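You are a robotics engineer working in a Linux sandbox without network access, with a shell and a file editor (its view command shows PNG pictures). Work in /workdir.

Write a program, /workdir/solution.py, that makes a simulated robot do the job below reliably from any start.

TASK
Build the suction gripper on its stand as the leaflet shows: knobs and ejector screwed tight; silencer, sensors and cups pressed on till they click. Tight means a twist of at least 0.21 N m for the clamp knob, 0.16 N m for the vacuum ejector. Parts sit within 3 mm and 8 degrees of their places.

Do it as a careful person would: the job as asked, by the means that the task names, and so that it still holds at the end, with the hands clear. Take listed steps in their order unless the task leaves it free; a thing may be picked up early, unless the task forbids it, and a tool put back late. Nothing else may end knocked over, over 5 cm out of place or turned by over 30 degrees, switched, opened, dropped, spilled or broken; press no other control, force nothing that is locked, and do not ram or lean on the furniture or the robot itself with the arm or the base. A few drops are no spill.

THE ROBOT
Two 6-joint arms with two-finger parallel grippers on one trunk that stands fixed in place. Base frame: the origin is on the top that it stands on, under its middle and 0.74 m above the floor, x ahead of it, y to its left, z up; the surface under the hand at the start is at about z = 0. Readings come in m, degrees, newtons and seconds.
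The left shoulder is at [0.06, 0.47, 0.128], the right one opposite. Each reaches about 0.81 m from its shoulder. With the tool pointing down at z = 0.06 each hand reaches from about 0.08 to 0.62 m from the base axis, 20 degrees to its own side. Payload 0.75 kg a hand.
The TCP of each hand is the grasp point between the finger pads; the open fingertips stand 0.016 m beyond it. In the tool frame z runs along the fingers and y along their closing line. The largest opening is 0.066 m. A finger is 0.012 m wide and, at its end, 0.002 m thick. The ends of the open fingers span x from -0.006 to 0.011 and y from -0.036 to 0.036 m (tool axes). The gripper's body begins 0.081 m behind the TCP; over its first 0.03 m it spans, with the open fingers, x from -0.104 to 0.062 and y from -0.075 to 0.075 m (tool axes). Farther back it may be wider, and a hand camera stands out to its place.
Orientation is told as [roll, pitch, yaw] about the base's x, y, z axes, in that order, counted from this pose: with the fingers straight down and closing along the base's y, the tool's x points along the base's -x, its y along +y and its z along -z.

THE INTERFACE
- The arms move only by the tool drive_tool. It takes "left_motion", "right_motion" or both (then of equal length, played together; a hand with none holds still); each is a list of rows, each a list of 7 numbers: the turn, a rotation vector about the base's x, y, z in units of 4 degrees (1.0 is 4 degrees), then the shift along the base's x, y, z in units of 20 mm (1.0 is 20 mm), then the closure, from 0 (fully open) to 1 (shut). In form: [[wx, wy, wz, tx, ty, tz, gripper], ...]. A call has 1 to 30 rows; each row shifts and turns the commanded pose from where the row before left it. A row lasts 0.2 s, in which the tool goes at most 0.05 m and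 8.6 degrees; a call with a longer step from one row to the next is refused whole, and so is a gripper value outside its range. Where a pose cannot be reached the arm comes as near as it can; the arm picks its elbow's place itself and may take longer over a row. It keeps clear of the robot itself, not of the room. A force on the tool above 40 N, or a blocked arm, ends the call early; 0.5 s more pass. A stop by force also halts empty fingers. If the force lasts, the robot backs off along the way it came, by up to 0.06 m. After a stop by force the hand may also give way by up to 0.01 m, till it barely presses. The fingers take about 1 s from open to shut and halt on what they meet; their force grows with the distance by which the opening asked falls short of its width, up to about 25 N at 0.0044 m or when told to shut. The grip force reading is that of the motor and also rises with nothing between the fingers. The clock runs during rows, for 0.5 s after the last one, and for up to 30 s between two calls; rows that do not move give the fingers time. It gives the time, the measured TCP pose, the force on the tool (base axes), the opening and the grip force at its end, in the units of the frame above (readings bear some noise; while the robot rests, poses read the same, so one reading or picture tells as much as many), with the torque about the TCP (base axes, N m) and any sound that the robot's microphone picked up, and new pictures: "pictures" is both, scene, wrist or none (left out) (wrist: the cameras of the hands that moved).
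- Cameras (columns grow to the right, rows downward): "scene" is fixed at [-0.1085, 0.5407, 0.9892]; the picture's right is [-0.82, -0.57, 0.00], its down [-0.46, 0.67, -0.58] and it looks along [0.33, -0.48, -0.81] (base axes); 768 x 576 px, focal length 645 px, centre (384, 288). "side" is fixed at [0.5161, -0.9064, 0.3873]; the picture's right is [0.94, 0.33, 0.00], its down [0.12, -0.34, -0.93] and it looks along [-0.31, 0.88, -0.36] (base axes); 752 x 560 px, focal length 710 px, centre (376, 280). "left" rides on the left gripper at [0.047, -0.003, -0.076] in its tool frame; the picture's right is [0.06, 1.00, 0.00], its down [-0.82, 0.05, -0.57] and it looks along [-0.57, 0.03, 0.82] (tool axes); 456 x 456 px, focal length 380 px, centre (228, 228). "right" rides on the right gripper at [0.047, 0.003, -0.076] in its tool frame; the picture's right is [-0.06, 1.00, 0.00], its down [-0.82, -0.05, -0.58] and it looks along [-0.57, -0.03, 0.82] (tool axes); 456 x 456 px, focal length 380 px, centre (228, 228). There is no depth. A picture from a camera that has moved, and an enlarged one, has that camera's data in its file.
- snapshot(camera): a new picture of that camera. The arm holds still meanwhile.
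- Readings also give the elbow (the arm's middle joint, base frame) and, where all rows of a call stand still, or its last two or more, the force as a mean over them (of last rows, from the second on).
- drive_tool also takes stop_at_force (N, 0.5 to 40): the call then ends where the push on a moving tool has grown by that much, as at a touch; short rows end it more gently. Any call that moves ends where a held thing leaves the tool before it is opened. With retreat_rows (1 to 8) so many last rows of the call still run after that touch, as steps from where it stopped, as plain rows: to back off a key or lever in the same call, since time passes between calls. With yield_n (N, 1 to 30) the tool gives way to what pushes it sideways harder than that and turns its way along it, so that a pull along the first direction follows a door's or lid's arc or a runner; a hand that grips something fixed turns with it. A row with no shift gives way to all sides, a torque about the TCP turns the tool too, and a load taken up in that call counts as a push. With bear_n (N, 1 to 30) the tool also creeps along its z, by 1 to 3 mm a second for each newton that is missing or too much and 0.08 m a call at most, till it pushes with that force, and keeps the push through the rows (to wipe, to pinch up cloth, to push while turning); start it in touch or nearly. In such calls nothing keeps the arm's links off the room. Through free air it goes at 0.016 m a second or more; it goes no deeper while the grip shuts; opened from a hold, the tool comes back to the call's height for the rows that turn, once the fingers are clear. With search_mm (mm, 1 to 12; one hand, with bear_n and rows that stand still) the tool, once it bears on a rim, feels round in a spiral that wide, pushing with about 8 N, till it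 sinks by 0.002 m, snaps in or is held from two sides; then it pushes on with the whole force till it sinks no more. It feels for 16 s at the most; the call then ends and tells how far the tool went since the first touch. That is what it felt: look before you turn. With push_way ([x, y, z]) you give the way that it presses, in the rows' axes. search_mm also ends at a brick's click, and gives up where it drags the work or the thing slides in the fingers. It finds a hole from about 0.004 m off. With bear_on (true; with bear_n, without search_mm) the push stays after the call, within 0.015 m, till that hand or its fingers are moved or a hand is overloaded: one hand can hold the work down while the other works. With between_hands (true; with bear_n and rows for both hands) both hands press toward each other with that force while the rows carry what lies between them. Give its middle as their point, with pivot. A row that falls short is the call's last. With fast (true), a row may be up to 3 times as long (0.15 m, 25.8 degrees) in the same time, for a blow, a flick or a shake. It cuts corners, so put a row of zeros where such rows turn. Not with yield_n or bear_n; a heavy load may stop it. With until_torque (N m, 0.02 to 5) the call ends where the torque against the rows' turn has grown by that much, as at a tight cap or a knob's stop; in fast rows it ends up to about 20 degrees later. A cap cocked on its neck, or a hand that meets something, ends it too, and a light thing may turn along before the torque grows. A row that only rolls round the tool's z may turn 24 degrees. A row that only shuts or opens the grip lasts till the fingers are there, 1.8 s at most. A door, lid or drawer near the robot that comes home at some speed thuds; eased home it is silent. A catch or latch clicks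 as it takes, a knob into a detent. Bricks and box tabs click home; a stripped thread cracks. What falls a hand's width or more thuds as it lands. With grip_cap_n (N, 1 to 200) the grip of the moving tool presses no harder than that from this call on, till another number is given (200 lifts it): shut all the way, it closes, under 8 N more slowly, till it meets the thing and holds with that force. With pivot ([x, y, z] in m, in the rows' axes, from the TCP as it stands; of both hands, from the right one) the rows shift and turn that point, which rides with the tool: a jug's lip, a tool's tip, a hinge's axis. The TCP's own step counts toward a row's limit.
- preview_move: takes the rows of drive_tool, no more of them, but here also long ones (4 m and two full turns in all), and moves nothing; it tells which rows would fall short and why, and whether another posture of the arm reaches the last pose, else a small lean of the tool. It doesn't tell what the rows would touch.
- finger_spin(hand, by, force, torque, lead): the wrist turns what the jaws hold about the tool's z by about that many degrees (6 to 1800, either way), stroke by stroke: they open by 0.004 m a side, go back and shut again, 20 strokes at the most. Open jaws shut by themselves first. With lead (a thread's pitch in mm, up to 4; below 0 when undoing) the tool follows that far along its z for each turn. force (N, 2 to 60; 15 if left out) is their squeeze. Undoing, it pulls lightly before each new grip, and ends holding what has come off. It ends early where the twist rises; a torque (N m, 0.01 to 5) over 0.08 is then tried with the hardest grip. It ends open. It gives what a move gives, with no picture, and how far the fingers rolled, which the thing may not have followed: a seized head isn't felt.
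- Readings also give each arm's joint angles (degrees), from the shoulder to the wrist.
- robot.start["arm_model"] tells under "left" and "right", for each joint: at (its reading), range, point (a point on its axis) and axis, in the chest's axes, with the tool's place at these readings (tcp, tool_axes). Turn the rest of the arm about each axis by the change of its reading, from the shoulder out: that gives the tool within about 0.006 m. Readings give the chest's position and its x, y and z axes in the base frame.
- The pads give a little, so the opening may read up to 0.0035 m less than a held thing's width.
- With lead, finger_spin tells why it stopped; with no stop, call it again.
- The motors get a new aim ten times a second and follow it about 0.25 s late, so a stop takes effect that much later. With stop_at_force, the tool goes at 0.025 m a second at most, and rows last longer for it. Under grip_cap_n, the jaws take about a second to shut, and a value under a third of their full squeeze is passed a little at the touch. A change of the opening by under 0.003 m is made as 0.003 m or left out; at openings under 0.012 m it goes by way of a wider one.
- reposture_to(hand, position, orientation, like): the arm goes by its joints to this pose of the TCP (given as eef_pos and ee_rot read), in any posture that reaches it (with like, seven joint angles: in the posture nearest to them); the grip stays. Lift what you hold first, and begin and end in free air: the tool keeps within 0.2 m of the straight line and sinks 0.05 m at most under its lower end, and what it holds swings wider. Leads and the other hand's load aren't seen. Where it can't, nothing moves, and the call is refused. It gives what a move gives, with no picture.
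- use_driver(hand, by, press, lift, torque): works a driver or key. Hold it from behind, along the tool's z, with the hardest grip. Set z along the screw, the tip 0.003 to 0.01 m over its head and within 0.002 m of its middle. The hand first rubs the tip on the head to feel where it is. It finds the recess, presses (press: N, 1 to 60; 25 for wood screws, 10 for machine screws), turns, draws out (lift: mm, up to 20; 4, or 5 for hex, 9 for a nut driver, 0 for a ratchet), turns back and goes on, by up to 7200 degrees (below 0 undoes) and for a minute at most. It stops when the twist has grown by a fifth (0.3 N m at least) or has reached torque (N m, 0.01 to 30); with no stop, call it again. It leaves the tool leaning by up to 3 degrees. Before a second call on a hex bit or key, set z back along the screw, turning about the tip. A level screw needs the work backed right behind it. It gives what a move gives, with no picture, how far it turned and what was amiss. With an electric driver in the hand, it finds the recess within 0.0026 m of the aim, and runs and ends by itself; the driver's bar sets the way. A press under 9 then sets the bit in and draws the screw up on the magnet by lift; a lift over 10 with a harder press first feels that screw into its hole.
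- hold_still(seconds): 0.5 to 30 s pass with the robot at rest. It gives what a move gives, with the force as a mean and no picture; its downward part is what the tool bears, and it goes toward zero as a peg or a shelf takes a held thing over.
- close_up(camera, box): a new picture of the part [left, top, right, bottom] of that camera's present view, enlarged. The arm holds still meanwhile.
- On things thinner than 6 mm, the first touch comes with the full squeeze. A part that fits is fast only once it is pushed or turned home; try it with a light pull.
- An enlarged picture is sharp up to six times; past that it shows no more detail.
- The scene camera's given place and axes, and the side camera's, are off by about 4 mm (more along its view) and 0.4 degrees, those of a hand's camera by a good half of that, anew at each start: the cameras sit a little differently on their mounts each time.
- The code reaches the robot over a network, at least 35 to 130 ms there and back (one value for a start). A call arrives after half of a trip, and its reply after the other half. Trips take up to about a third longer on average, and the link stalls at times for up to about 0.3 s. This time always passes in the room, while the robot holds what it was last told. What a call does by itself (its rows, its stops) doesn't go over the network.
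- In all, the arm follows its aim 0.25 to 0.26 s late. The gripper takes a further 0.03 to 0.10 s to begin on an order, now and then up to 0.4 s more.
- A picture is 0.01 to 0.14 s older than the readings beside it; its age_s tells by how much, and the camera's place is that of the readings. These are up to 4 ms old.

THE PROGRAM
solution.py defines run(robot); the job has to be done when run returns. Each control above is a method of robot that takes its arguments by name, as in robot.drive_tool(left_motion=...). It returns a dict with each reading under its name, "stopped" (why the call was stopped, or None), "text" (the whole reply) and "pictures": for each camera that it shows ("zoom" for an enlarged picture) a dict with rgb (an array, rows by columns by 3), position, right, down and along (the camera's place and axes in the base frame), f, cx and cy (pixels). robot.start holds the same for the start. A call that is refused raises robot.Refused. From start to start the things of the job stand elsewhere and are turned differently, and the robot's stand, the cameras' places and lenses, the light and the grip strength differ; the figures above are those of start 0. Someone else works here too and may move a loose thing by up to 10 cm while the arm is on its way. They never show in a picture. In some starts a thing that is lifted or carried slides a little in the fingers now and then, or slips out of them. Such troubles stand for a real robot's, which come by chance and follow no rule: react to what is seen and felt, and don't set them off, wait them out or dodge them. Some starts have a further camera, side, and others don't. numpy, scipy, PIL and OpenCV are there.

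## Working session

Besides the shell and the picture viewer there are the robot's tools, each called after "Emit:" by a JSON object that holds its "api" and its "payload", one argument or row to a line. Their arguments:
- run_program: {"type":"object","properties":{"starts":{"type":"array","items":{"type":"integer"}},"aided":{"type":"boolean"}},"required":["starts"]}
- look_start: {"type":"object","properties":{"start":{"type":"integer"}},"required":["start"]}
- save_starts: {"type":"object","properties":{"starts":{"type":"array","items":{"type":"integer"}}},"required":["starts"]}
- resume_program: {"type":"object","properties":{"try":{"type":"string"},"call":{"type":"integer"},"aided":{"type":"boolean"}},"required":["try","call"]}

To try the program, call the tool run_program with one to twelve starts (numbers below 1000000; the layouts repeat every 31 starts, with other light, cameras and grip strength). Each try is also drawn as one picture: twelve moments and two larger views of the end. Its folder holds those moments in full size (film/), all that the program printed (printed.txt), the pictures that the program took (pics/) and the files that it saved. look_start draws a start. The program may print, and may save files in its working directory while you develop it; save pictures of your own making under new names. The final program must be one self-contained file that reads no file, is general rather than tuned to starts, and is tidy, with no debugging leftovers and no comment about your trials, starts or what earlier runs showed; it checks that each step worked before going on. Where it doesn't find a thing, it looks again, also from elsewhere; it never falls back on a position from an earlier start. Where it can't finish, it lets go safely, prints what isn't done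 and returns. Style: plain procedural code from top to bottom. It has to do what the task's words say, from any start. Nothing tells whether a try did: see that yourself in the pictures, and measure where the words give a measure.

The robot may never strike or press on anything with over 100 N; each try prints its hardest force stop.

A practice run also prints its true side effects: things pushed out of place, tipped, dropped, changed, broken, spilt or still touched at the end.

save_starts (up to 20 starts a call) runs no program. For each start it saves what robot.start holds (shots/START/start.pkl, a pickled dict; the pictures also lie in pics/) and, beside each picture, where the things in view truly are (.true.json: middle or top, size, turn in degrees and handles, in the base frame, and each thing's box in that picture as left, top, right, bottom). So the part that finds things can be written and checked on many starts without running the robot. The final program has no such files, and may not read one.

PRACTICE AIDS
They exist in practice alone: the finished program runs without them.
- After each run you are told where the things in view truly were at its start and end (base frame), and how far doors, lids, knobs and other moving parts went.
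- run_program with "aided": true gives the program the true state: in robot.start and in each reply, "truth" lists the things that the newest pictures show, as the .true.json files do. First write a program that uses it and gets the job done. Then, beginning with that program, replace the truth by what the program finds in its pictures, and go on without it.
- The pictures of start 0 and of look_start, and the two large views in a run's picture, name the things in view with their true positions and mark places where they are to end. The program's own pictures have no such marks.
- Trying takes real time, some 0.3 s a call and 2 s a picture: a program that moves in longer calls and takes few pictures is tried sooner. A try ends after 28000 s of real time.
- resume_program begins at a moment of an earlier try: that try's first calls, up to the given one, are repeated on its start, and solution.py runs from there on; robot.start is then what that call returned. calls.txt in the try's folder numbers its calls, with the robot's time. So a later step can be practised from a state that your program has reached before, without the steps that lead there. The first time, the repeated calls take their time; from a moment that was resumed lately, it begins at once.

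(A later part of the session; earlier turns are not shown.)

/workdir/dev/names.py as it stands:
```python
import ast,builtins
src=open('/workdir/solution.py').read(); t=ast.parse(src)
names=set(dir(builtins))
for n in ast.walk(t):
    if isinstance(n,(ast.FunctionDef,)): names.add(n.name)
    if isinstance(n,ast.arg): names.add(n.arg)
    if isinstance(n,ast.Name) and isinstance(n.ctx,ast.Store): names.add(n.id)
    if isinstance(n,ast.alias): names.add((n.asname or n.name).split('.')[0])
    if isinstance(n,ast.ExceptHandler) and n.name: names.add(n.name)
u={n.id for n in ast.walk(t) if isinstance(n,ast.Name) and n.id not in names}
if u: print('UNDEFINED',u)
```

```bash
cd /workdir && wc -l src/*.py dev/hook.py dev/full.py && cat dev/build.sh dev/full.py dev/hook.py
```

```text
   127 src/a_kin.py
   108 src/b_shape.py
   161 src/c_fit.py
    51 src/d_models.py
   103 src/e_parts.py
   100 src/f_room.py
   228 src/g_move.py
   237 src/h_look.py
   269 src/i_find.py
    89 src/j_survey.py
   271 src/k_plan.py
   161 src/l_pick.py
   160 src/m_seat.py
    94 src/n_main.py
    31 dev/hook.py
    13 dev/full.py
  2203 total
#!/bin/bash
cd /workdir; cat src/[a-y]_*.py dev/hook.py "$@" > solution.py; python3 -m py_compile solution.py && date
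python3 dev/names.py
def run(robot):
  try:
    begin(robot)
    first_look()
    for p in S['parts']: note(p['kind'],middle(p)*1000,tilt_of(p['T'])/DEG,p['merit'])
    for step in range(len(STEPS)):
        checkpoint(); note('=== STEP',step,STEPS[step][0],'cpu',time.process_time())
        try: build(step)
        except RuntimeError:
            note(_tb.format_exc()); checkpoint()
            if step<3 or any(S['held'].values()): raise
    for side in SIDES: park(side)
  except Exception: note(_tb.format_exc()); checkpoint()

# ---- development hooks (not part of the final program)
import pickle as _pk, os as _os, traceback as _tb
_LOG=open('log.pkl','wb'); _TXT=open('notes.txt','w'); _N=[0]; _call=call
def note(*a):
    print('%4d %6.1f'%(_N[0],S['reply']['clock']),*[np.round(x,2).tolist() if isinstance(x,np.ndarray) else round(float(x),3) if isinstance(x,(float,np.floating)) else x for x in a],file=_TXT,flush=True)
def _state(): return dict({k:v for k,v in S.items() if k not in('robot','reply','views')},last={k:v for k,v in S['reply'].items() if k!='pictures'})
def call(name,**k):
    r=_call(name,**k); _N[0]+=1
    if 'truth' in r and r['truth']: S['truth']=r['truth']
    _pk.dump(('call',_N[0],name,k,{a:b for a,b in r.items() if a!='pictures'},{s:S['at'][s] for s in SIDES},{s:S['lead'][s].copy() for s in SIDES}),_LOG); _LOG.flush()
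    if r.get('stopped'): note('STOPPED',name,r['stopped'])
    for key in r:
        if 'sound' in key or 'heard' in key: note('SOUND',name,key,r[key])
    return r
_hv=hand_view
def hand_view(side,picture,masked=True):
    v=_hv(side,picture,masked); v['n']=_N[0]
    _pk.dump(('view',_N[0],{k:v[k] for k in('T','f','c','side','q','tool','arms')},opening(side),np.array(picture['position']),[{a:b for a,b in p.items()} for p in S['parts']],{k:S[k] for k in('stand','tray','leaflet')}),_LOG); _LOG.flush()
    return v
_follow=follow
def follow(side,path,rest=0,**o):
    r=_follow(side,path,rest,**o)
    _pk.dump(('follow',_N[0],side,np.array(path),S['q'][side]+S['offsets'][side],bool(S['held'][side])),_LOG)
    return r
def checkpoint(): _pk.dump((_state(),_N[0]),open('cp_%d.pkl'%_N[0],'wb')); note('checkpoint')
def restore(robot,path):
    st,n=_pk.load(open(path,'rb')); S.update(st); S['robot']=robot; S['reply']=robot.start if 'left_eef_pos' in robot.start else st['last']; _N[0]=n; S.setdefault('aim',dict(S['q']))
def told(r):
    import re
    return ' | '.join(l for l in r['text'].split('\n') if not re.match(r'(left_|right_|chest|clock|truth)',l))[:600]
```

```bash
cd /workdir && cat src/a_kin.py src/e_parts.py src/f_room.py
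```

```text
import time
import numpy as np
import cv2
from scipy.spatial.transform import Rotation

DEG = np.pi / 180
MM = 0.001
EX, EY, EZ = np.eye(3)
SIDES = ("left", "right")
PAIR = (1, -1)

S = {}    # all that the program knows about the robot and the room


# ---------------------------------------------------------------- poses (4 x 4 matrices, metres)

def unit(v):
    return v / max(np.linalg.norm(v), 1e-12)


def turn(rotvec):
    return cv2.Rodrigues(np.asarray(rotvec, float))[0]


def rotvec(R):
    return Rotation.from_matrix(R[:3, :3]).as_rotvec()


def rot_y(a):
    c, s = np.cos(a), np.sin(a)
    return np.array([[c, 0, s], [0, 1, 0], [-s, 0, c]])


def rot_z(a):
    c, s = np.cos(a), np.sin(a)
    return np.array([[c, -s, 0], [s, c, 0], [0, 0, 1]])


def pose(p=(0, 0, 0), R=None):
    T = np.eye(4)
    T[:3, 3] = p
    if R is not None:
        T[:3, :3] = R
    return T


def inv(T):
    return pose(-T[:3, :3].T @ T[:3, 3], T[:3, :3].T)


def apply(T, P):
    return np.asarray(P, float) @ T[:3, :3].T + T[:3, 3]


def shifted(T, d):
    return pose(T[:3, 3] + d, T[:3, :3])


def wrap(a):
    return (a + np.pi) % (2 * np.pi) - np.pi


def angle(a, b):
    return float(np.arccos(np.clip(unit(a) @ unit(b), -1, 1)))


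def alike_poses(A, B, shift, swing):
    return np.linalg.norm(A[:3, 3] - B[:3, 3]) < shift and np.trace(A[:3, :3].T @ B[:3, :3]) > 1 + 2 * np.cos(swing)


def between(A, B, s):
    return pose(A[:3, 3] + s * (B[:3, 3] - A[:3, 3]), turn(s * rotvec(B[:3, :3] @ A[:3, :3].T)) @ A[:3, :3])


DOWN = np.diag([-1.0, 1.0, -1.0])

# ---------------------------------------------------------------- arm kinematics

SHOULDER = {"left": np.array([0.06, 0.47, 0.128]), "right": np.array([0.06, -0.47, 0.128])}
UPPER, FORE, HAND, CRANK = 0.30594, 0.3, 0.1998, np.arctan(0.2)
Q_LOW = np.array([-175, -104, 2, -175, -105, -175]) * DEG
Q_HIGH = np.array([175, 70, 167, 175, 126, 175]) * DEG


def arm_points(q):
    """Elbow and wrist centre, from the shoulder."""
    out = np.array([np.cos(q[0]), np.sin(q[0]), 0])
    elbow = UPPER * (np.sin(q[1] + CRANK) * out + np.cos(q[1] + CRANK) * EZ)
    return elbow, elbow + FORE * (np.sin(q[1] + q[2]) * out + np.cos(q[1] + q[2]) * EZ)


def arm_pose(q):
    R = rot_z(q[0]) @ rot_y(q[1] + q[2]) @ rot_z(q[3]) @ rot_y(q[4]) @ rot_z(q[5])
    return pose(arm_points(q)[1] + HAND * R[:, 2], R)


def arm_angles(T):
    """Joint angles for a tool pose given from the shoulder (elbow up, wrist bent down), or None beyond reach."""
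    w = T[:3, 3] - HAND * T[:3, 2]
    r, d = np.hypot(w[0], w[1]), np.linalg.norm(w)
    if not 0.05 < d < UPPER + FORE + 0.002:
        return None
    upper = np.arctan2(r, w[2]) - np.arccos(min(1.0, (UPPER ** 2 + d * d - FORE ** 2) / (2 * UPPER * d)))
    fore = np.arctan2(r - UPPER * np.sin(upper), w[2] - UPPER * np.cos(upper))
    waist = np.arctan2(w[1], w[0])
    W = (rot_z(waist) @ rot_y(fore)).T @ T[:3, :3]
    return np.array([waist, upper - CRANK, fore - upper + CRANK, np.arctan2(W[1, 2], W[0, 2]),
                     np.arccos(np.clip(W[2, 2], -1, 1)), np.arctan2(W[2, 1], -W[2, 0])])


def forward(side, q):
    """The true tool pose at true joint angles."""
    return S["base"][side] @ arm_pose(q)


def inverse(side, T):
    return arm_angles(inv(S["base"][side]) @ T)


def read_pose(reply, side):
    R = Rotation.from_euler("xyz", reply[side + "_ee_rot"], degrees=True).as_matrix()
    return pose(reply[side + "_eef_pos"], R @ DOWN)


def read_angles(side, T):
    """The motors' angles behind a tool pose as the robot tells it."""
    return arm_angles(shifted(T, -SHOULDER[side]))

def spots(model, colour):
    """Points spread over those faces of a shape that have one colour."""
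    points = []
    for hull, paint in zip(model["hulls"], model["colour"]):
        low, high = hull[:16:2], hull[16::2]
        if paint == colour:
            rings = 1 + int(min(high[0, 2] - low[0, 2], 0.025) / 0.005)
            points += [low + (k + 0.5) / rings * (high - low) for k in range(rings)]
            points += [end.mean(0) + s * (end - end.mean(0))[k::2] for end in (low, high) for k, s in enumerate((0.6, 0.85))]
    return np.unique(np.vstack(points).round(6), axis=0) if points else np.zeros((0, 3))


def holds(leans, heights, depths, swivel=0):
    """Ways to hold a part: the fingers' lean against its axis, the height on the axis, the depth from the
    fingertips, and the hand's swivel (90 degrees: by the end faces)."""
    return [(lean * DEG, height * MM, depth * MM, swivel * DEG)
            for lean in sorted({s * a for a in leans for s in PAIR}) for height in heights for depth in depths]


def part_kind(items, count, colour, rests, width, entry, usual, spare=(), bulk=None, spins=None):
    """A kind of part. It stands on z = 0 as it is built in; rests are the tilts at which it can lie (degrees);
    entry is how far it goes onto its seat; the spare holds are for getting it out of a tight place;
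    spins are the turns about its axis that leave it the same, if it is not round."""
    model = shape(items)
    bulk = shape(bulk) if bulk else model
    return {"model": model, "bulk": bulk, "skin": outline(bulk, np.ones(3), 6 * MM)[0], "count": count,
            "spots": {paint: spots(bulk, paint) for paint in (colour, "brass")}, "colour": colour,
            "rests": np.array(rests) * DEG, "width": width * MM, "entry": entry * MM, "spins": spins,
            "holds": usual, "spare": list(spare)}


KINDS = {
    "spine": part_kind(
        block("silver", 0, 20, 15, 108) + lathe("steel", [(20, 4.5), (31.3, 4.5), (32, 3.8)])
        + [i for s in PAIR for i in lathe("steel", [(20, 3.95), (45, 3.95), (46, 2.95)], 0, 85 * s)
           + [("ring", 0, 44 * s, 20, 5)] + block("silver", 20, 24.9, 15, 2.45, 0, 67.5 * s)
           + block("silver", 20, 24.9, 15, 2.45, 0, 102.5 * s)],
        1, "silver", [0], 30, 10, holds((0, 15, 30), [12], (8, 5)), holds([45], [12], [5]), spins=(np.pi / 2, -np.pi / 2)),
    "cross arm": part_kind(
        block("blue", 0, 12, 73, 13) + [("ring", 0, 0, 12, 4.45)]
        + [i for x in (-58, 58) for i in lathe("steel", [(16, 4.95), (41.9, 4.95), (43, 3.85)], x)
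           + lathe("brass", [(43, 3.5), (49.7, 3.5), (51, 2.35)], x) + [("cone", x, 0, 12, 16, 8.2, 8.2, "steel")]
           + star(12, 9.4, 0, 6, x, np.pi / 6) + star(16, 9.4, 0, 6, x, np.pi / 6)],
        2, "blue", [0], 26, 26, holds([0], [10], [6]) + holds([15], [10], [4.7]) + holds([30], [10], [4]),
        spins=(0, np.pi)),
    "knob": part_kind(
        rod("brass", 0, 9.5, 8.1) + star(9.5, 14, 1.04, 36) + star(18.5, 14, 1.04, 36) + star(20, 12.6, 1.04, 36)
        + [("ring", 0, 0, 20, 4.75), ("cone", 0, 0, 9.5, 18.5, 12.9, 12.9, "black")]
        + [("cone", 11.4 * np.cos(a), 11.4 * np.sin(a), 9.5, 18.5, 3.6, 3.6, "black") for a in np.arange(6) * np.pi / 3],
        2, "black", [0, 54, 90, 180], 29, 14,
        holds([0], [14], (8, 5)) + holds((25, 45), [14], (6, 4)) + holds([135], [13], [2.5]),
        holds([0], [16], [2.5]) + holds((70, 90, 110, 160), [14], [3]),
        bulk=rod("brass", 0, 9.5, 8.1) + rod("black", 9.5, 20, 15)),
    "ejector": part_kind(
        lathe("red", [(0, 13.9), (14.4, 13.9), (29.3, 13.9), (30, 13.2)]) + [("ring", 0, 0, 0, 5.5)]
        + lathe("brass", [(30, 3.5), (37, 3.5), (38, 2.6)]),
        1, "red", [90, 0], 28, 12, holds([0], [20], (11, 6)) + holds((40, 45, 50, 90), [16], (8, 5)),
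        holds((60, 90, 120), (7, 15, 23), [5]) + holds([90], [19], [8], 90)),
    "silencer": part_kind(
        lathe("white", [(0, 9), (22, 9), (24, 7)]) + [("ring", 0, 0, 0, 4.7)],
        1, "white", [90, 0, 180], 18, 8, holds((0, 20), [15], (8, 5)) + holds((45, 52, 60, 90, 135), [14], (5, 3.5)),
        holds((60, 90, 120), (5, 18), [4]) + holds([90], [12], [6], 90)),
    "sensor": part_kind(
        lathe("brass", [(0, 3.7), (1.3, 5), (11, 5)]) + rod("steel", 11, 41, 8)
        + lathe("orange", [(41, 8), (52, 8), (53, 7)])[1:],
        2, "orange", [90], 16, 11,
        holds((0, 20), [44], [9]) + holds((45, 52, 60), [41], (4.5, 3.5)) + holds((70, 90, 110), [30], [4.5]),
        holds((60, 90, 120), (16, 22, 38, 47), [4]) + holds([90], [26.5], [5], 90)),
    "spring": part_kind(
        rod("yellow", 1.5, 24.5, 8.45) + [("ring", 0, 0, z, 5.3) for z in (0.5, 25.5)],
        4, "yellow", [0, 90], 17, 35, holds((0, 20, 35), [16], (9, 5)) + holds((45, 52, 60, 90), [14], (4.5, 3.5)),
        holds((0, 30), [21], [4]) + holds((60, 90, 120), (6, 20), [4]) + holds([90], [13], [6], 90),
        bulk=rod("yellow", 0, 26, 8.6)),
    "cup": part_kind(
        lathe("green", [(0, 8.7), (10, 9), (12, 15), (14, 16), (16.1, 14.3), (24, 17.5)]) + [("ring", 0, 0, 0, 4.6)],
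        4, "green", [0, 59, 82, 150, 180], 34, 8,
        holds((0, 15, 30, 45, 60), [19], (9, 6)) + holds([90], [17], [2.5]) + holds((125, 140), [3.5], [4]),
        holds((0, 30, 60, 90, 120), [19], [4])),
}


def middle(part):
    return apply(part["T"], KINDS[part["kind"]]["model"]["middle"])


def tilt_of(T):
    return angle(T[:3, 2], EZ)


def level_at(p):
    """The height of what lies under a point: the stand's plate, the tray or the table."""
    for T, half, top in ((S["stand"], (0.08, 0.125), 0.012), (S["tray"], (0.09, 0.12), 0.014)):
        if (abs(apply(inv(T), p)[:2]) < half).all():
            return top
    return 0.0


def resting(kind, p, yaw, tilt):
    """The pose of a part that lies with its middle over a point."""
    R = rot_z(yaw) @ rot_y(tilt)
    centre = R @ KINDS[kind]["model"]["middle"]
    return pose((p[0] - centre[0], p[1] - centre[1], level_at(p) - (KINDS[kind]["skin"] @ R[2]).min()), R)

# ---------------------------------------------------------------- clearances

PARKED = {"left": np.array([0.33, 0.51, 0.27]), "right": np.array([0.33, -0.51, 0.27])}
FEET = shape([i for s in PAIR for i in rod("robot", -60, 85, 112, 60, 470 * s)])    # the robot keeps its hands out of these


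def other_side(side):
    return "left" if side == "right" else "right"


def fixtures():
    return [(STAND, S["stand"]), (TRAY, S["tray"])]


def furniture():
    return [(TRUNK, pose())] + [(model, S["leaflet"] @ T) for model, T in LEAFLET_BULK]


def placed_shape(part):
    return KINDS[part["kind"]]["bulk"], part["T"]


def solids(things):
    """All cones and boxes of some placed shapes: centres, axes, half sizes, roundness and reach."""
    centres, axes, halves, rounds = [], [], [], []
    for model, T in things:
        for rows, is_round in ((model["cone"], True), (model["box"], False)):
            half = rows[:, 4:].max(1, initial=0)[:, None] * [1, 1] if is_round else rows[:, 4:]
            centres.append(apply(T, np.c_[rows[:, :2], rows[:, 2:4].mean(1)]))
            halves.append(np.c_[half, (rows[:, 3] - rows[:, 2]) / 2])
            axes += [T[:3, :3]] * len(rows)
            rounds += [is_round] * len(rows)
    centres, axes, halves = np.vstack(centres), np.array(axes), np.vstack(halves)
    return centres, axes, halves, np.array(rounds), np.einsum("mij,mj->mi", abs(axes), halves)


def others_than(*but):
    """The parts that are not in a hand, except the given ones."""
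    return [p for p in S["parts"] if all(p is not b for b in (*but, *S["held"].values()))]


def room(*but, more=()):
    """Everything that a hand has to keep off, except the given parts."""
    return solids(fixtures() + furniture() + [placed_shape(p) for p in [*others_than(*but), *more]])


def distance(space, P, radius=0.0, far=0.03):
    """The least gap between balls round the points P and the solids of a room."""
    centres, axes, halves, rounds, reach = space
    pad = far + np.max(radius)
    near = ((centres + reach > P.min(0) - pad) & (centres - reach < P.max(0) + pad)).all(1)
    if not near.any():
        return far
    local = abs((P[None] - centres[near, None]) @ axes[near])
    out = local - halves[near, None]
    rings = rounds[near]
    out[rings, :, 0] = np.hypot(local[rings, :, 0], local[rings, :, 1]) - halves[near][rings, :1]
    out[rings, :, 1] = -1
    gaps = np.sqrt((np.maximum(out, 0) ** 2).sum(2)) + np.minimum(out.max(2), 0)
    return min(far, float((gaps - radius).min()))


def finger_points(width):
    one = FINGER + [0, width / 2, 0]
    return np.vstack([one, one * [1, -1, 1]])


def finger_gap(space, T, width):
    return distance(space, apply(T, finger_points(width)))


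def body_gap(space, side, T, q):
    """The least gap of the hand's body and the forearm to the room, the table, the upper arm and the other hand."""
    elbow, wrist = apply(S["base"][side], arm_points(q))
    palm, radius = apply(T, PALM[:, :3]), PALM[:, 3]
    forearm = wrist + np.linspace(0.15, 1, 7)[:, None] * (elbow - wrist)
    upper = SHOULDER[side] + np.linspace(0.15, 0.7, 6)[:, None] * (elbow - SHOULDER[side])
    other = PARKED[other_side(side)] + 0.11 * EZ
    return min(distance(space, palm, radius), distance(space, forearm, 0.035), (palm[:, 2] - radius).min(),
               (np.linalg.norm(palm[:, None] - upper, axis=2) - radius[:, None]).min() - 0.03,
               (np.linalg.norm(palm - other, axis=1) - radius).min() - 0.13)


def foot_gap(T, width):
    """How far the hand keeps outside the zones round the arms' feet."""
    if min(np.linalg.norm((T[:3, 3] - SHOULDER[side])[:2]) for side in SIDES) > 0.3:
        return 0.03
    feet = solids([(FEET, pose())])
    return min(finger_gap(feet, T, width), distance(feet, apply(T, PALM[:, :3]), PALM[:, 3]))


def reach(side, T, spare=3 * DEG):
    """Joint angles for a true tool pose, if the arm gets there with room to spare."""
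    q = inverse(side, T)
    if q is None or q[2] < 29 * DEG or q[4] < 18 * DEG:
        return None
    read = q - S["offsets"][side]
    return q if (read > Q_LOW + spare).all() and (read < Q_HIGH - spare).all() else None
```

```bash
cd /workdir && cat src/g_move.py src/h_look.py
```

```text
# ---------------------------------------------------------------- moving the arms

OPEN = 0.066
SLACK = np.array([0.12, 0.68, 0.33, 0.08, 0.14, 0.16]) * DEG    # how far each joint trails its command, by friction


def call(name, **arguments):
    reply = getattr(S["robot"], name)(**arguments)
    if "left_eef_pos" in reply:
        S["reply"] = reply
        for side in SIDES:
            q = read_angles(side, read_pose(reply, side))
            S["q"][side] = S["q"][side] if q is None else q
        update_hands()
    return reply


def update_hands():
    S["at"] = {side: forward(side, S["q"][side] + S["offsets"][side]) for side in SIDES}
    for side, part in S["held"].items():
        if part:
            part["T"] = S["at"][side] @ part["in_hand"]


def opening(side):
    return S["reply"][side + "_grip_width"]


def row(A, B, side):
    return [float(v) for v in (*rotvec(B[:3, :3] @ A[:3, :3].T) / (4 * DEG), *(B[:3, 3] - A[:3, 3]) / 0.02,
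                               S["closure"][side])]


def rows_to(A, B, side):
    n = int(max(np.linalg.norm(B[:3, 3] - A[:3, 3]) / 0.049, np.linalg.norm(rotvec(B @ inv(A))) / (8.5 * DEG))) + 1
    return [row(between(A, B, i / n), between(A, B, (i + 1) / n), side) for i in range(n)]


def command(q, lead):
    """The pose to ask for, so that the soft joints come to rest at these readings."""
    T = arm_pose(q)
    swung = rot_z(q[0]) @ rot_y(q[1] + q[2])
    droop = [np.cross(axis, T[:3, 2])[2] for axis in (swung[:, 1], swung[:, 2], swung @ rot_z(q[3])[:, 1])]
    fore = np.sin(q[1] + q[2])
    sag = [0, 0.4 * droop[0] - 1.22 * np.sin(q[1] + CRANK) - 0.36 * fore, -0.39 * fore, 0.43 * droop[1],
           0.38 * droop[2], 0]
    return arm_pose(q + np.array(sag) * DEG + SLACK * lead)


def drive(side, rows, **options):
    """Play rows on one arm. Raises an error if the hand loses what it holds."""
    reply = call("drive_tool", **{side + "_motion": rows}, **options)
    if not reply["stopped"] and "out of reach" in reply["text"]:
        reply["stopped"] = "out of reach"
    if reply["stopped"]:
        S["lead"][side], S["aim"][side] = np.zeros(6), S["q"][side]
    part = S["held"][side]
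    if part and S["closure"][side] == 1 and opening(side) < 0.4 * KINDS[part["kind"]]["width"]:
        S["held"][side] = None
        lose(part)
        raise RuntimeError("the %s slipped out of the hand" % part["kind"])
    return reply


def follow(side, path, rest=0, **options):
    """Drive along true joint angles, leading each joint by what its friction takes."""
    begin = S["q"][side]
    scatter = 0.3 * np.clip(S["aim"][side] - begin, -0.3 * DEG, 0.3 * DEG)
    lead = S["lead"][side].copy()
    rows, before, aim = [], begin, command(begin + scatter, lead)
    for q in path:
        q = q - S["offsets"][side]
        lead = np.clip(lead + (q - before) / (0.25 * DEG + 0.3 * SLACK), -1, 1)
        ahead = command(q, lead)
        rows += rows_to(aim, ahead, side)
        before, aim = q, ahead
    rows += [row(aim, aim, side)] * rest
    S["aim"][side] = before
    pictures = options.pop("pictures", None)
    while rows:
        now, rows = (rows, []) if len(rows) <= 30 else (rows[:26], rows[26:])
        wanted = {"pictures": pictures} if pictures and not rows else {}
        reply = drive(side, now, **options, **wanted)
        if reply["stopped"]:
            raise RuntimeError("the %s arm was stopped: %s" % (side, reply["stopped"]))
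    stuck = abs(S["q"][side] - begin) < 0.08 * DEG
    S["lead"][side] = np.where(stuck, np.clip(lead + (before - S["q"][side]) / SLACK, -1, 1), lead)
    return reply


def eased(n):
    s = np.arange(1, n + 1) / n
    return 0.6 * s + 0.2 * (1 - np.cos(np.pi * s))


def swing(side, q0, q1):
    """An even path in joint space."""
    samples = [forward(side, q0 + s * (q1 - q0)) for s in np.linspace(0, 1, 5)]
    n = max(max(np.linalg.norm(b[:3, 3] - a[:3, 3]) / 0.036, np.linalg.norm(rotvec(b @ inv(a))) / (6.5 * DEG))
            for a, b in zip(samples, samples[1:]))
    return [q0 + s * (q1 - q0) for s in eased(int(4 * n) + 1)]


def line(side, A, B, pace=0.02):
    """Joint angles along a straight line."""
    n = int(max(np.linalg.norm(B[:3, 3] - A[:3, 3]) / pace, np.linalg.norm(rotvec(B @ inv(A))) / (5 * DEG))) + 1
    path = [inverse(side, between(A, B, s)) for s in (0, *eased(n))]
    if any(q is None for q in path) or abs(np.diff(path, axis=0)).max() > 0.6:
        raise RuntimeError("a straight move is out of reach")
    return path[1:]


def straight(side, T, pace=0.02, **options):
    return follow(side, line(side, S["at"][side], T, pace), **options)


def miss(side, T, point=(0.004, 0, 0.016)):
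    return apply(T, point) - apply(S["at"][side], point)


def settle(side, T, within=0.5 * MM, point=(0.004, 0, 0.016), tries=4):
    """Correct the hand's pose in small steps till a point of it is in place."""
    for _ in range(tries):
        if np.linalg.norm(miss(side, T, point)) < within and np.linalg.norm(rotvec(T @ inv(S["at"][side]))) < 0.7 * DEG:
            return
        straight(side, T, 0.004)


def path_gap(space, side, path, width):
    """The least gap along a path. Away from its ends the hand also has to pass over parts that nobody has seen."""
    held = S["held"][side]
    poses = [forward(side, q) for q in path]
    gap = 1.0
    for q, T in zip(path, poses):
        floor = min(0.042, *(np.linalg.norm((T - end)[:2, 3]) for end in (poses[0], poses[-1])))
        gap = min(gap, body_gap(space, side, T, q), finger_gap(space, T, width), T[2, 3] - 0.016 - floor,
                  foot_gap(T, width) + 0.01)
        if held:
            points = apply(T @ held["in_hand"], KINDS[held["kind"]]["skin"])
            gap = min(gap, distance(space, points), points[:, 2].min() - floor)
        if gap < 0:
            break
    return gap


def raised(side, q, height, most=0.57):
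    """The same wrist angles with the wrist at least so high, drawn in as far as that needs."""
    T = forward(side, q)
    out = (T[:3, 3] - HAND * T[:3, 2] - SHOULDER[side])
    rise = max(height - T[2, 3], 0)
    radius = np.hypot(*out[:2])
    inward = radius - np.clip(radius, 0.22, min(most, np.sqrt(max(0.585 ** 2 - (out[2] + rise) ** 2, 0.05))))
    up = inverse(side, shifted(T, rise * EZ - inward * unit(out * [1, 1, 0])))
    if up is None:
        return q
    up[3:] = np.where(abs(up[3:] - q[3:]) > 1, q[3:], up[3:])
    return np.clip(up, Q_LOW + S["offsets"][side] + 2 * DEG, Q_HIGH + S["offsets"][side] - 2 * DEG)


def route(side, goal, space):
    """The lowest way through free air to some joint angles."""
    here = S["q"][side] + S["offsets"][side]
    width = max(opening(side), OPEN * (1 - S["closure"][side]))
    wanted = min(0.018, 0.75 * min(path_gap(space, side, [q], width) for q in (here, goal)))
    ways = [[]]
    for most in (0.57, 0.45, 0.33):
        for height in (0.11, 0.15, 0.19, 0.24):
            a, b = raised(side, here, height, most), raised(side, goal, height, most)
            ways += [[a], [b], [a, b], [a, np.r_[a[:3], b[3:]], b], [a, np.r_[b[:3], a[3:]], b]]
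    best = None
    for vias in ways:
        stops = [here] + vias + [goal]
        path = [q for a, b in zip(stops, stops[1:]) if abs(a - b).max() > 1e-6 for q in swing(side, a, b)] or [goal]
        gap = path_gap(space, side, [here] + path, width)
        if gap >= wanted:
            return path
        if best is None or gap > best[0]:
            best = gap, path
    if best[0] < min(wanted, 0.004):
        raise RuntimeError("no clear way for the %s arm" % side)
    return best[1]


def travel(side, T, **options):
    park(other_side(side))
    S["busy"] = side
    return follow(side, route(side, inverse(side, T), room()), **options)


def set_opening(side, width):
    S["closure"][side] = float(np.clip(1 - width / OPEN, 0, 1))


def grip(side, width, **options):
    set_opening(side, width)
    return drive(side, [row(pose(), pose(), side)], **options)


def roll(side, by, step=23 * DEG, **options):
    """Turn the hand about its own axis. Gives the angle turned and whether the turn was stopped."""
    begin, n = S["q"][side][5], int(abs(by) / step) + 1
    one = row(pose(), pose(R=turn(arm_pose(S["q"][side])[:3, 2] * by / n)), side)
    stopped = drive(side, [one] * n, **options)["stopped"]
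    S["aim"][side] = S["q"][side]
    return S["q"][side][5] - begin, bool(stopped)


def push(side, way, force, **options):
    """Bear on something along a true direction."""
    q = inverse(side, shifted(S["at"][side], 0.004 * way)) - S["offsets"][side]
    told_way = unit(arm_pose(q)[:3, 3] - arm_pose(S["q"][side])[:3, 3])
    reply = drive(side, [row(pose(), pose(), side)] * options.pop("rows", 2), bear_n=force,
                  push_way=told_way.tolist(), **options)
    S["lead"][side], S["aim"][side] = np.zeros(6), S["q"][side]
    return reply


def tool_pose(p, yaw=0.0, tilt=0.0):
    """Fingers down, then leant so that the camera's side comes down, then turned about the vertical."""
    return pose(p, rot_z(yaw) @ rot_y(-tilt) @ DOWN)


def park(side):
    T = tool_pose(PARKED[side])
    if np.linalg.norm(S["at"][side][:3, 3] - T[:3, 3]) > 0.04:
        follow(side, route(side, inverse(side, T), room()))


# ---------------------------------------------------------------- hand cameras and calibration

def camera_pose(picture):
    u, _, v = np.linalg.svd(np.c_[picture["right"], picture["down"], picture["along"]])
    return pose(picture["position"], u @ v)


def view_of(picture, T):
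    tone, grain = tone_of(picture["rgb"])
    return {"T": T, "f": picture["f"], "c": np.array([picture["cx"], picture["cy"]]) - 0.5, "rgb": picture["rgb"],
            "tone": tone, "grain": grain, "free": np.ones(tone.shape[:2], np.uint8), "arms": dict(S["q"])}


def hand_view(side, picture, masked=True):
    """A hand camera's picture with the camera's true pose; the fingers are blanked out."""
    q = read_angles(side, camera_pose(picture) @ inv(S["told_mount"][side]))
    tool = forward(side, q + S["offsets"][side])
    view = view_of(picture, tool @ S["mount"][side])
    view.update(side=side, q=q, tool=tool)
    for s in PAIR if masked else ():
        corners = project(view, apply(tool, finger_corners(opening(side), s)))[0]
        hull = cv2.convexHull(np.clip(corners, -20000, 20000).round().astype(np.int32))
        cv2.fillConvexPoly(view["free"], hull, 0)
        cv2.polylines(view["free"], [hull], True, 0, 3 + int(picture["f"] / 130))
    return view


def snap(side):
    return hand_view(side, call("snapshot", camera=side)["pictures"][side])


def zoom(view, points, margin=14):
    """An enlarged picture of some points, from where the hand stands."""
    px = project(view, points)[0]
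    size = view["free"].shape[0]
    half = np.clip((px.max(0) - px.min(0)).max() / 2 + margin, 55, size / 2)
    u, v = np.clip((px.max(0) + px.min(0)) / 2, half, size - half)
    box = [int(u - half), int(v - half), int(u - half) + int(2 * half), int(v - half) + int(2 * half)]
    return hand_view(view["side"], call("close_up", camera=view["side"], box=box)["pictures"]["zoom"])


def halved(view):
    """The same view at half size."""
    rgb = cv2.resize(view["rgb"], None, fx=0.5, fy=0.5, interpolation=cv2.INTER_AREA)
    tone, grain = tone_of(rgb)
    kept = {key: view[key] for key in ("T", "arms", "side", "q", "tool")}
    return dict(kept, f=view["f"] / 2, c=(view["c"] - 0.5) / 2, rgb=rgb, tone=tone, grain=grain,
                free=view["free"][::2, ::2].copy())


def find_fingers(side, picture):
    """Where the camera sits, by the outline of the open fingers."""
    view = view_of(picture, S["mount"][side])
    model = finger_edges(opening(side))
    guess = slide(view, model, pose(), 36)[0][1]
    T, agree, _, _ = fit([view], model, guess, belief([0, 0, 0.016], 4, 0.05), reaches=(6, 5, 4, 3, 2, 1.2, 1.2))
    if agree > 0.75:
        S["finger_marks"].append((side, apply(inv(view["T"]) @ T, [0.004, 0, 0.016])))


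def calibrated(x):
    """The stand, the tray, the joint offsets and the camera mounts that a parameter vector stands for."""
    stand = pose((x[0], x[1], 0), rot_z(x[2]))
    out = {"stand": stand, "tray": stand @ pose((x[3], x[4], 0), rot_z(x[5])), "offsets": {}, "mount": {},
           "base": {}}
    for side, p in zip(SIDES, (x[6:23], x[23:40])):
        told = S["told_mount"][side]
        out["offsets"][side] = p[:6]
        out["mount"][side] = pose(told[:3, 3] + p[6:9], turn(p[9:12]) @ told[:3, :3])
        out["base"][side] = pose(SHOULDER[side] + p[12:15], turn([p[15], p[16], 0]))
    return out


def sighting_misfit(state, sighting):
    side, q, name, seen, root = sighting
    camera = state["base"][side] @ arm_pose(q + state["offsets"][side]) @ state["mount"][side]
    error = inv(seen) @ inv(camera) @ state[name]
    return root @ np.r_[error[:3, 3], cv2.Rodrigues(error[:3, :3])[0][:, 0]]


def calibrate():
    """Solve for the joint offsets, the camera mounts and the fixtures' places from all sightings so far."""
    arm = np.r_[np.array([1.2, 0.4, 0.4, 3, 3, 3]) * DEG, [3 * MM] * 3, [0.25 * DEG] * 3, 4 * MM, 4 * MM, MM,
                [0.3 * DEG] * 2]
    doubt = np.r_[0.2, 0.2, 3 * DEG, 0.01, 0.01, 2 * DEG, arm, arm]
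    usual = np.r_[0.3, 0, 0, 0.01, -0.3, np.zeros(35)]
    x = S["x"]
    for _ in range(3):
        states = [calibrated(x + 1e-6 * e) for e in np.vstack([np.zeros(40), np.eye(40)])]
        H, g = np.diag(doubt ** -2), (usual - x) / doubt ** 2
        terms = [(s[0], lambda state, s=s: sighting_misfit(state, s)) for s in S["sightings"]]
        terms += [(side, lambda state, side=side, mark=mark:
                   (apply(state["mount"][side], mark) - [0.004, 0, 0.016]) / np.array([0.3, 0.3, 0.8]) / MM)
                  for side, mark in S["finger_marks"]]
        for side, misfit in terms:
            r, J = misfit(states[0]), np.zeros((40, 6))
            for k in [*range(6), *(range(6, 23) if side == "left" else range(23, 40))]:
                J[k, :len(r)] = (misfit(states[k + 1]) - r) / 1e-6
            weight = 1 / (1 + r @ r / 40) if len(S["sightings"]) > 4 else 1
            H += weight * J @ J.T
            g -= weight * J[:, :len(r)] @ r
        step = np.linalg.solve(H, g)
        x = x + step
        if abs(step).max() < 2e-4:
            break
    before = S["stand"]
    S.update(calibrated(x), x=x)
    for part in S["parts"]:
        part["T"] = S["stand"] @ inv(before) @ part["T"]
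    update_hands()


def note_sighting(view, name, T, info):
    """Keep a fixture's pose as a camera saw it, with its weight in the fixture's own frame."""
    axes = np.kron(np.eye(2), T[:3, :3])
    arm = apply(inv(T), view["T"][:3, 3])
    lever = np.eye(6)
    lever[:3, 3:] = np.cross(np.eye(3), arm)
    noise = lever @ np.diag(np.r_[[0.25 * MM] * 3, [0.06 * DEG] * 3] ** 2) @ lever.T
    root = np.linalg.cholesky(np.linalg.inv(6 * axes.T @ np.linalg.inv(info) @ axes + noise)).T
    S["sightings"].append((view["side"], view["q"], name, inv(view["T"]) @ T, root))


def search_fixture(view, model, T, radius, yaws, scales=(0,)):
    """A fixture's pose in a picture whose camera pose is only roughly known."""
    tries = []
    for yaw in yaws:
        for scale in scales:
            guess = shifted(T @ pose(R=rot_z(yaw * DEG)), scale * (T[:3, 3] - view["T"][:3, 3]))
            tries += slide(view, model, guess, radius, keep=2)
    tries.sort(key=lambda t: -t[0])
    fits = [fit([view], model, guess, belief(guess[:3, 3], 20, 6), reaches=(6, 5, 4, 3, 2, 1.2, 1.2))
            for _, guess in tries[:4]]
    return max(fits, key=lambda f: f[1]) if fits else (T, 0, 0, None)


def sight_fixtures(view):
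    """Use a view for the calibration, if it shows the stand or the tray."""
    side = view["side"]
    known = sum(s[0] == side for s in S["sightings"])
    found = False
    for name, model in (("stand", STAND), ("tray", TRAY)):
        if len(seen_edges(view, model, S[name])[0]) < 130 or (name == "tray" and not known):
            continue
        if known >= 3:
            T, agree, count, info = search_fixture(view, model, S[name], 14, (0,))
        else:
            T, agree, count, info = search_fixture(view, model, S[name], 50 if known else 150, (-8, -4, 0, 4, 8),
                                                   (-0.06, 0, 0.06))
        if agree > 0.58 and count > 110:
            note_sighting(view, name, T, info)
            found = True
    if found:
        calibrate()
        view["tool"] = forward(side, view["q"] + S["offsets"][side])
        view["T"] = view["tool"] @ S["mount"][side]
    return found


SWEET = unit(np.array([-0.33, 0, 1.0]))    # the line of sight just clear of the fingertips, in the tool's axes


def look_pose(side, point, distances, yaws, tilts, space):
    """The handiest tool pose that shows a point, or None."""
    here = S["q"][side] + S["offsets"][side]
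    options = []
    for rank, far in enumerate(distances):
        for order, tilt in enumerate(tilts):
            for yaw in yaws:
                T = tool_pose((0, 0, 0), yaw, tilt)
                T[:3, 3] = point - T[:3, :3] @ (S["mount"][side][:3, 3] + far * SWEET)
                q = reach(side, T)
                if q is not None:
                    options.append((rank + 0.7 * order + abs(q - here).max() + 0.3 * abs(q[5]), T, q))
    for _, T, q in sorted(options, key=lambda o: o[0]):
        if path_gap(space, side, [q], OPEN) > 0.015:
            return T
    return None


ALL_ROUND = np.arange(-180, 180, 20) * DEG


def view_from(side, T):
    if not S["held"][side]:
        set_opening(side, OPEN)
    return hand_view(side, travel(side, T, rest=1, pictures="wrist")["pictures"][side])


def look(side, point, distances=(0.17, 0.21, 0.26), yaws=ALL_ROUND, tilts=(0, 0.3, -0.3, 0.6)):
    """Go and take a picture of a point; None if the arm has no pose for that."""
    T = look_pose(side, np.asarray(point, float), distances, yaws, tilts, room())
    return None if T is None else view_from(side, T)


def begin(robot):
    start = robot.start
    S.update(robot=robot, reply=start, parts=[], built={}, sightings=[], finger_marks=[], balance={}, lens={}, busy=None, failed=[], trying=(None, None),
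             q={side: read_angles(side, read_pose(start, side)) for side in SIDES},
             told_mount={side: inv(read_pose(start, side)) @ camera_pose(start["pictures"][side]) for side in SIDES},
             lead={side: np.zeros(6) for side in SIDES}, closure=dict.fromkeys(SIDES, 0.0), held=dict.fromkeys(SIDES),
             x=np.r_[0.3, 0, 0, 0.01, -0.3, np.zeros(35)], leaflet=pose((0.6, 0, 0)))
    S.update(calibrated(S["x"]), aim=dict(S["q"]))
    update_hands()
    for side in SIDES:
        find_fingers(side, start["pictures"][side])
    calibrate()


def level_search(view, model, centre, radius):
    """The pose of a fixture that stands on the table, from a fixed camera."""
    tries = []
    for yaw in range(-12, 13, 4):
        tries += slide(view, model, pose((*centre, 0), rot_z(yaw * DEG)), radius, keep=2)
    tries.sort(key=lambda t: -t[0])
    fits = []
    for _, T in tries[:5]:
        p = on_level(view, project(view, T[:3, 3])[0], 0)[0]
        fits.append(fit([view], model, pose(p, T[:3, :3]), belief(p, (20, 20, 2), (0.3, 0.3, 6)),
                        reaches=(6, 5, 4, 3, 2, 1.2, 1.2)))
    return max(fits, key=lambda f: f[1]) if fits else (None, 0)


def scene_view():
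    picture = call("snapshot", camera="scene")["pictures"]["scene"]
    return view_of(picture, camera_pose(picture))


def find_fixtures():
    view = scene_view()
    T, agree = level_search(view, STAND, (0.29, 0.03), 0.16 * view["f"] / np.linalg.norm(view["T"][:3, 3] - [0.3, 0, 0]))[:2]
    if agree > 0.5:
        S["x"][:3] = T[0, 3], T[1, 3], rotvec(T)[2]
        S.update(calibrated(S["x"]))
    T, agree = level_search(view, LEAFLET, S["stand"][:2, 3] + [0.2, 0], 80)[:2]
    S["leaflet"] = T if agree > 0.5 else shifted(S["stand"], [0.17, 0, 0])
```

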